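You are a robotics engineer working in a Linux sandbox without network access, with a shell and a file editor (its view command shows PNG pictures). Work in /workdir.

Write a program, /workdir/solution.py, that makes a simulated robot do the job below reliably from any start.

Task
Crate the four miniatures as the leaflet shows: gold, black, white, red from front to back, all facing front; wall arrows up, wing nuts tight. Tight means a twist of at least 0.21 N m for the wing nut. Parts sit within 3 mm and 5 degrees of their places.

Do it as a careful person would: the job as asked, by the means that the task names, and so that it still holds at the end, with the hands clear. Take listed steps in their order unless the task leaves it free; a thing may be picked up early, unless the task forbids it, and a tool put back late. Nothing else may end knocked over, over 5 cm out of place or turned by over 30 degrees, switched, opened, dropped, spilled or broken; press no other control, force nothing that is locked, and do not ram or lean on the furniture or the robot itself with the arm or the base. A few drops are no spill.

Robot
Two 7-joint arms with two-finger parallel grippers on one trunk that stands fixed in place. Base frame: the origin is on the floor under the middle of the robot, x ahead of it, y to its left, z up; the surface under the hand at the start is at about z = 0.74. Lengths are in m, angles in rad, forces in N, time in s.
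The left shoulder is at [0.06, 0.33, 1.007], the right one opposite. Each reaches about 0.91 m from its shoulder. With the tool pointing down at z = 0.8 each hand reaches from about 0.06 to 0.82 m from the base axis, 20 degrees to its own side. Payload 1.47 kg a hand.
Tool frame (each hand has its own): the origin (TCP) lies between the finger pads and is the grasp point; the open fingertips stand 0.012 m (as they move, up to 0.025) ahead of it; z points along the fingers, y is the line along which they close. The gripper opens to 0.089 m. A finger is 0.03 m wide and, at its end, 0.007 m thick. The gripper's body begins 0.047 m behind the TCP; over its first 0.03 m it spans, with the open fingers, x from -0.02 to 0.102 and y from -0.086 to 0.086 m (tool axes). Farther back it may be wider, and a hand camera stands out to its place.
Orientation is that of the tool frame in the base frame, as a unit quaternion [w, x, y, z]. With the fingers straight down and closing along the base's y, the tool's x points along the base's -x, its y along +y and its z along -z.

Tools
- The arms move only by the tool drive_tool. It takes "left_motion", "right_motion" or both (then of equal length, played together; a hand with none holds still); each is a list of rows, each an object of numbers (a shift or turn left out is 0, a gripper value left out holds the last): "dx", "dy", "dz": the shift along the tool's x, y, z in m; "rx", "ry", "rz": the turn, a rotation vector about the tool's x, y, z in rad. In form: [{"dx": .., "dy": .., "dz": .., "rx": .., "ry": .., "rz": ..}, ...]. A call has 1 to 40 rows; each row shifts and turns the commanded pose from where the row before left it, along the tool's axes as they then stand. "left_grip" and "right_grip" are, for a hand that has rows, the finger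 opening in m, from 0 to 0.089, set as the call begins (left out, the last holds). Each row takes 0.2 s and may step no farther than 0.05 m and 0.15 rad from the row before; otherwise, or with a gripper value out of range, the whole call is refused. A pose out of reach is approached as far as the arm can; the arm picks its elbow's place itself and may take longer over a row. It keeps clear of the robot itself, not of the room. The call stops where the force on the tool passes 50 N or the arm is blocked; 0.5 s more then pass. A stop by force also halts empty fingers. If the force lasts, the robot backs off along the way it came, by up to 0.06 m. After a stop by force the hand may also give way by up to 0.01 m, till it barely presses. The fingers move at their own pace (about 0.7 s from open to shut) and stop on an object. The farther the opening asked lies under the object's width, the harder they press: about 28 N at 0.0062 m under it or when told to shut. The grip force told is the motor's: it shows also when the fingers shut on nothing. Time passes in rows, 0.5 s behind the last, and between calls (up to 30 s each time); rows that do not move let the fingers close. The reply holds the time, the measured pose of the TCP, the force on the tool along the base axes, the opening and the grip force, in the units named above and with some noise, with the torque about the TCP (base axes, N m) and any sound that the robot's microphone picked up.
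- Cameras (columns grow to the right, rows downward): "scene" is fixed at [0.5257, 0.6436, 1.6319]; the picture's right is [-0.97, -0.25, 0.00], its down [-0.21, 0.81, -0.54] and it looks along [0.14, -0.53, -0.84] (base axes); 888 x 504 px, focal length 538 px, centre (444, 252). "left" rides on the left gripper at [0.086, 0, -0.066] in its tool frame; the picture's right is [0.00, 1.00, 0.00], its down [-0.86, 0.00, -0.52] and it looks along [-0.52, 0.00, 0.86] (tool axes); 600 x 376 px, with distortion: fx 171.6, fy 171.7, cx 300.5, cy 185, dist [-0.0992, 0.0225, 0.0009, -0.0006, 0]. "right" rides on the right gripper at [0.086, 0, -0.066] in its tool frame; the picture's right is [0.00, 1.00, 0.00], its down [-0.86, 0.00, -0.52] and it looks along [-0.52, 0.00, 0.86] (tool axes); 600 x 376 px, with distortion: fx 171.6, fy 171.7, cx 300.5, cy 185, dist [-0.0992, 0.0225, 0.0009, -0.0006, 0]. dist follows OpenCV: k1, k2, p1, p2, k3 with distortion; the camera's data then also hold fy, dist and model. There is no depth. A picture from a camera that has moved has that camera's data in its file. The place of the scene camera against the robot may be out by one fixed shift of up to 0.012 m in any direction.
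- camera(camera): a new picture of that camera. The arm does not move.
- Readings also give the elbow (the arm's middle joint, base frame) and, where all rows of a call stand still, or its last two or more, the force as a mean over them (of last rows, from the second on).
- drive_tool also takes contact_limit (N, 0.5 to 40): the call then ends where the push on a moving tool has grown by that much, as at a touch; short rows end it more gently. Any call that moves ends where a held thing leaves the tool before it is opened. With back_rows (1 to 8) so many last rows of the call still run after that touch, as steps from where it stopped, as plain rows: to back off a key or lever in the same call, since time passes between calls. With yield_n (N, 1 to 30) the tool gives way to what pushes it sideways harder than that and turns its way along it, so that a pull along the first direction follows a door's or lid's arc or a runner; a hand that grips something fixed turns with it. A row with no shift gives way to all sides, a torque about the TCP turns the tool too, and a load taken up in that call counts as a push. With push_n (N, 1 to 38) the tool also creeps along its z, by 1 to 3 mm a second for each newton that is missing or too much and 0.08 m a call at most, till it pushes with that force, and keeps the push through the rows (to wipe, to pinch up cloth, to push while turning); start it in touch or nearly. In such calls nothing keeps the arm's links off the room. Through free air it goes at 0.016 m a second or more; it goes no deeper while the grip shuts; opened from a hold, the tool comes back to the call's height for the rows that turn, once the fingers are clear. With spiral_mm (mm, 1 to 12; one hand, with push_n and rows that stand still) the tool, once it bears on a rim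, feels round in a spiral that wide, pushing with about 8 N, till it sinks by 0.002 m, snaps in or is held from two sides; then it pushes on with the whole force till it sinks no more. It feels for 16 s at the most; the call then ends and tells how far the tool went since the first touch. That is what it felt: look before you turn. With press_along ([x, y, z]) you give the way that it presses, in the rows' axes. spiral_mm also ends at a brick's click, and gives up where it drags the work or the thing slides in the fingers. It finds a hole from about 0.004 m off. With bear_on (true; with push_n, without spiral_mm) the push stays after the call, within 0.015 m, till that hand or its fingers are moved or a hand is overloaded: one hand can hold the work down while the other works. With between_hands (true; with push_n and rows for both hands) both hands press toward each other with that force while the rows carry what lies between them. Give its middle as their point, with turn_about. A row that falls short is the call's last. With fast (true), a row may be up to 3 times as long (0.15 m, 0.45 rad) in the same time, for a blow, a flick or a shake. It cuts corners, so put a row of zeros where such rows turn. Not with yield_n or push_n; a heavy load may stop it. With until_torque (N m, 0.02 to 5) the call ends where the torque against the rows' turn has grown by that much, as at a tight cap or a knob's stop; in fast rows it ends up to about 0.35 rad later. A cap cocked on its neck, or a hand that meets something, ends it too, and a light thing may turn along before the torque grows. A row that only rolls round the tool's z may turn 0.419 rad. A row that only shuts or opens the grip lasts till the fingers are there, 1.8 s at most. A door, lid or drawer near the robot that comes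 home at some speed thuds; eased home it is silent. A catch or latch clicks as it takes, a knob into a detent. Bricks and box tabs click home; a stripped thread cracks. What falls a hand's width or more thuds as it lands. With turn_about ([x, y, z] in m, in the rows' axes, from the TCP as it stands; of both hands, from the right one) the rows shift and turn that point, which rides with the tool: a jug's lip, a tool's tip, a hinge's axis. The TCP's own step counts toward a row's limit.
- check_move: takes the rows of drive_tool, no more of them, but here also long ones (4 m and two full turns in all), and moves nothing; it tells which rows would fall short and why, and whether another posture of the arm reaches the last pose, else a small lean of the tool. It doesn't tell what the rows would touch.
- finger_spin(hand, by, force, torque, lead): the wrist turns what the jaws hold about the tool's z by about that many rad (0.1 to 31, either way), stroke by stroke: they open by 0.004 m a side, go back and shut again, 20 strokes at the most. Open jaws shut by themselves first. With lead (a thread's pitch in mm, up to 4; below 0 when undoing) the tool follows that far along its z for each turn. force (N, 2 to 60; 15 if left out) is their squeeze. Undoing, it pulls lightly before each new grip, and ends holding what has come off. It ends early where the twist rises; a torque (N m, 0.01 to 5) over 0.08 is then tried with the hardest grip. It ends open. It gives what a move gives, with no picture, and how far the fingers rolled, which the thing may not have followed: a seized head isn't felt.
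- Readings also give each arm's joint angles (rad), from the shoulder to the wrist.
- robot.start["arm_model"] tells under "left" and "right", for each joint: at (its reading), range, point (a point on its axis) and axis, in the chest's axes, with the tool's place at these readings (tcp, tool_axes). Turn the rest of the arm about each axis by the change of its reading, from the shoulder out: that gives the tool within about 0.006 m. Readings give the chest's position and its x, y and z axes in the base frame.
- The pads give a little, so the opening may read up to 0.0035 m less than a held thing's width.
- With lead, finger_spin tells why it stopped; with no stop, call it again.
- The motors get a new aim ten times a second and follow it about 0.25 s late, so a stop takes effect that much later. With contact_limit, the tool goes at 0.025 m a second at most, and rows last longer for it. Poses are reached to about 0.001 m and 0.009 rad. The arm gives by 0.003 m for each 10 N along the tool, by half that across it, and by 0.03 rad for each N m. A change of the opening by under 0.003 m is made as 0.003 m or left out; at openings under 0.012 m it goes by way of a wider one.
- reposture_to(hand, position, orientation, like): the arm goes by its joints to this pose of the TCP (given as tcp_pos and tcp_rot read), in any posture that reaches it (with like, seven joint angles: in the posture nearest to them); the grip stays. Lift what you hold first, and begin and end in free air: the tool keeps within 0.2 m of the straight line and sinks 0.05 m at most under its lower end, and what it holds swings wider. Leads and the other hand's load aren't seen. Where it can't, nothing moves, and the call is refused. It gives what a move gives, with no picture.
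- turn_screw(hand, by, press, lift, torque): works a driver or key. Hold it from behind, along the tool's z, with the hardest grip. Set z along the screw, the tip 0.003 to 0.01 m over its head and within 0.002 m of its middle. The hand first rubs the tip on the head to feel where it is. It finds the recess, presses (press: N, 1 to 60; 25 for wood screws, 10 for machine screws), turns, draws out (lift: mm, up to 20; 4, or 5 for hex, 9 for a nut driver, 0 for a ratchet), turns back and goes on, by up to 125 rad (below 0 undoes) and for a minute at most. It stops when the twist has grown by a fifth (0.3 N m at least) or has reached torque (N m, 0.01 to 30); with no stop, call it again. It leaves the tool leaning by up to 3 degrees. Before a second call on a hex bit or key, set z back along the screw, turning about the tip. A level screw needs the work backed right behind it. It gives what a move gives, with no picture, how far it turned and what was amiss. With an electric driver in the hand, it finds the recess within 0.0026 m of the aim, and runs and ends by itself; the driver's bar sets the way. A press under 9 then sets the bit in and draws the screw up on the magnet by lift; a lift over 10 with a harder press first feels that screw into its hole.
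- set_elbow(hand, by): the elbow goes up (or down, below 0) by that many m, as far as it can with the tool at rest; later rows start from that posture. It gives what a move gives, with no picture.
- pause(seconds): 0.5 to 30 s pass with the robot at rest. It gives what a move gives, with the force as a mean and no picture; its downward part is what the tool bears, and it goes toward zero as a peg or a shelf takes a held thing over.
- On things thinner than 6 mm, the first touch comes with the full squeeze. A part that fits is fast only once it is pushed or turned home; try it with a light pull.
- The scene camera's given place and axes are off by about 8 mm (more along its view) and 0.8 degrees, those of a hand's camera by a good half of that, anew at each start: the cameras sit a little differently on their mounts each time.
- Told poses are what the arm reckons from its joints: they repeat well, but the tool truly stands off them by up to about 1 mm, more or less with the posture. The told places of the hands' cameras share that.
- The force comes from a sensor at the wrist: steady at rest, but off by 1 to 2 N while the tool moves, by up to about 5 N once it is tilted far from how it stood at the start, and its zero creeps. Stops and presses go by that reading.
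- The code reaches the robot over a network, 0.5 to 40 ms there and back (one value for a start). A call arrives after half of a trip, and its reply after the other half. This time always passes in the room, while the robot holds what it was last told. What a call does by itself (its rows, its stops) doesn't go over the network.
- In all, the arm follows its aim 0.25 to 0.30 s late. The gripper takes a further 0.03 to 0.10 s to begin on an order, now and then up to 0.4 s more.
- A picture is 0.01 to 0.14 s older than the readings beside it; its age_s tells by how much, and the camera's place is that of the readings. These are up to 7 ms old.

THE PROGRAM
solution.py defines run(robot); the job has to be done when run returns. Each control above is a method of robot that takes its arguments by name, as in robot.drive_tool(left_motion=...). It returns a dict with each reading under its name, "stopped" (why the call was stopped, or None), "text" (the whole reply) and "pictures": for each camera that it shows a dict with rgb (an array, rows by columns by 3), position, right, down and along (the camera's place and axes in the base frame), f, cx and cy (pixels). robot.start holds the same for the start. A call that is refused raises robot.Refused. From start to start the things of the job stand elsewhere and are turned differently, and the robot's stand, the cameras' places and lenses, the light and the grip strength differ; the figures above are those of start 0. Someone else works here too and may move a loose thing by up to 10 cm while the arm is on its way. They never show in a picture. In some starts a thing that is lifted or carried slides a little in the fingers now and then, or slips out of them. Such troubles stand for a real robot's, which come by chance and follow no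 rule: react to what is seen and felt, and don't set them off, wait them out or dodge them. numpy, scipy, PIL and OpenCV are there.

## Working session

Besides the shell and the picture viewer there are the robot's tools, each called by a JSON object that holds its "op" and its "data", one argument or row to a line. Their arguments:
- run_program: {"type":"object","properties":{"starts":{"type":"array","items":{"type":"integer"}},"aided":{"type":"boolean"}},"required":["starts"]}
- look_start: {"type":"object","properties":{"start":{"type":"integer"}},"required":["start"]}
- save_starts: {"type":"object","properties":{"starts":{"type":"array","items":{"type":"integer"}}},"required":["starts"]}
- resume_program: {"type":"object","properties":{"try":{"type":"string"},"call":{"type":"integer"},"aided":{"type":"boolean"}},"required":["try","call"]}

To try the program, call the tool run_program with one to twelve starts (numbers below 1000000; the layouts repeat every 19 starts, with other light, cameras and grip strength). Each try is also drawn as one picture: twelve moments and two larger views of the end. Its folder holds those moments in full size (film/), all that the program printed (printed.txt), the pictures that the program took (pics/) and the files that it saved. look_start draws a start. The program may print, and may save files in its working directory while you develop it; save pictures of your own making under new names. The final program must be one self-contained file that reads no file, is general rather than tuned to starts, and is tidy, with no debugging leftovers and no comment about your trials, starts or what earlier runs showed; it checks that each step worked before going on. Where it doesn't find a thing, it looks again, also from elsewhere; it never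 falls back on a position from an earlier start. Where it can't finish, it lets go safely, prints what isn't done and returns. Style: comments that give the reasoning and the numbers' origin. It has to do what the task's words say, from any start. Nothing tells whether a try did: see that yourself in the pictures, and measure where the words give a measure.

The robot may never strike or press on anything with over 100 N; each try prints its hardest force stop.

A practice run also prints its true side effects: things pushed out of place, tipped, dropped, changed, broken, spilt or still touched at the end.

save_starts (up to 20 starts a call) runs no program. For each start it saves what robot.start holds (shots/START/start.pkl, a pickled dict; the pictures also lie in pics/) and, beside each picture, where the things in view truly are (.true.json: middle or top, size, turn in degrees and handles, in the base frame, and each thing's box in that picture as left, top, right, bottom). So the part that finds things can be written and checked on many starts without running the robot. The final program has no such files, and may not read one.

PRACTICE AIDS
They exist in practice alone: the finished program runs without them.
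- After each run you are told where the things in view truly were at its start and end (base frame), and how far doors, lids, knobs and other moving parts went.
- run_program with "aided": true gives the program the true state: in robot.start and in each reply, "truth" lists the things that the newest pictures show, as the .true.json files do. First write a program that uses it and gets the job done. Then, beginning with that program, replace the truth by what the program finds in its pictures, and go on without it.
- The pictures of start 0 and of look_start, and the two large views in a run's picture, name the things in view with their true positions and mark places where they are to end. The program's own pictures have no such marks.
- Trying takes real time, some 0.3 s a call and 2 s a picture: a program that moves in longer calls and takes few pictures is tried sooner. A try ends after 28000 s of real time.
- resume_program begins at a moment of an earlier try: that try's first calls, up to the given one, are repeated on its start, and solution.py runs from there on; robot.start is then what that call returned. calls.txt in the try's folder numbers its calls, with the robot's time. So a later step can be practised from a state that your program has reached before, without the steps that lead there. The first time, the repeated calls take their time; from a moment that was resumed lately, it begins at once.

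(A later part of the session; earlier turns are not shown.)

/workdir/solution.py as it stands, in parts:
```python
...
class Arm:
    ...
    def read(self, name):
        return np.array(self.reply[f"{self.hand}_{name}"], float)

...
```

View /tmp/w.png

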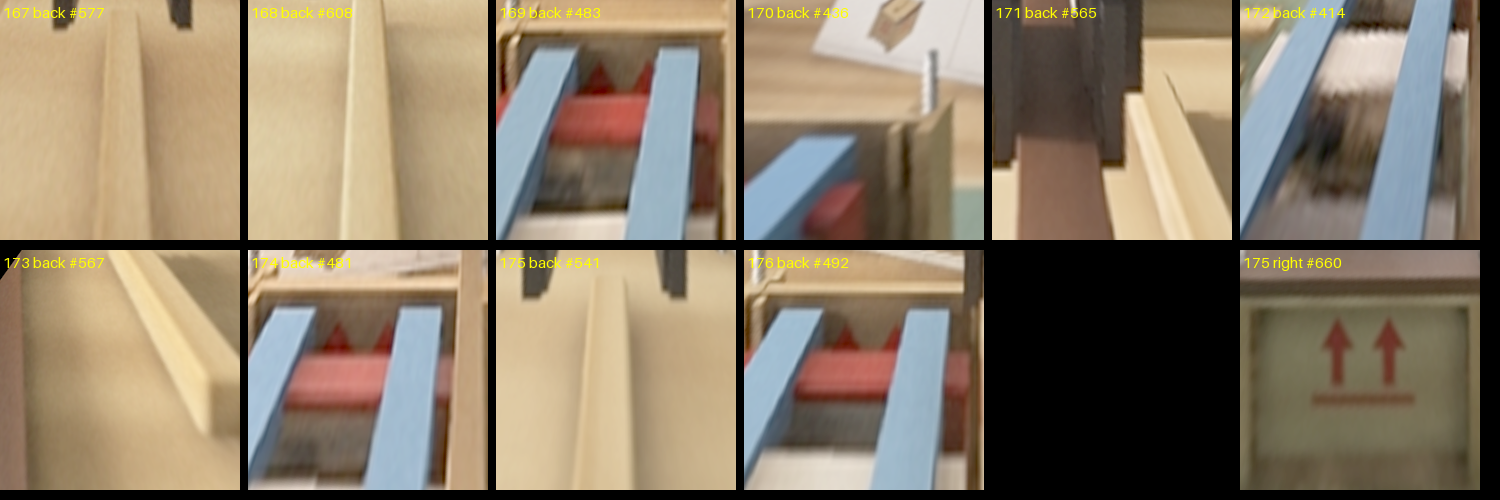

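```bash
cd /workdir && md5sum solution.py bak/solution_2243.py && python3 -c "import ast;ast.parse(open('solution.py').read());print('parses')"
```

```text
d2ea0887e9802c76123b4fb0c6f16f52  solution.py
d2ea0887e9802c76123b4fb0c6f16f52  bak/solution_2243.py
parses
```

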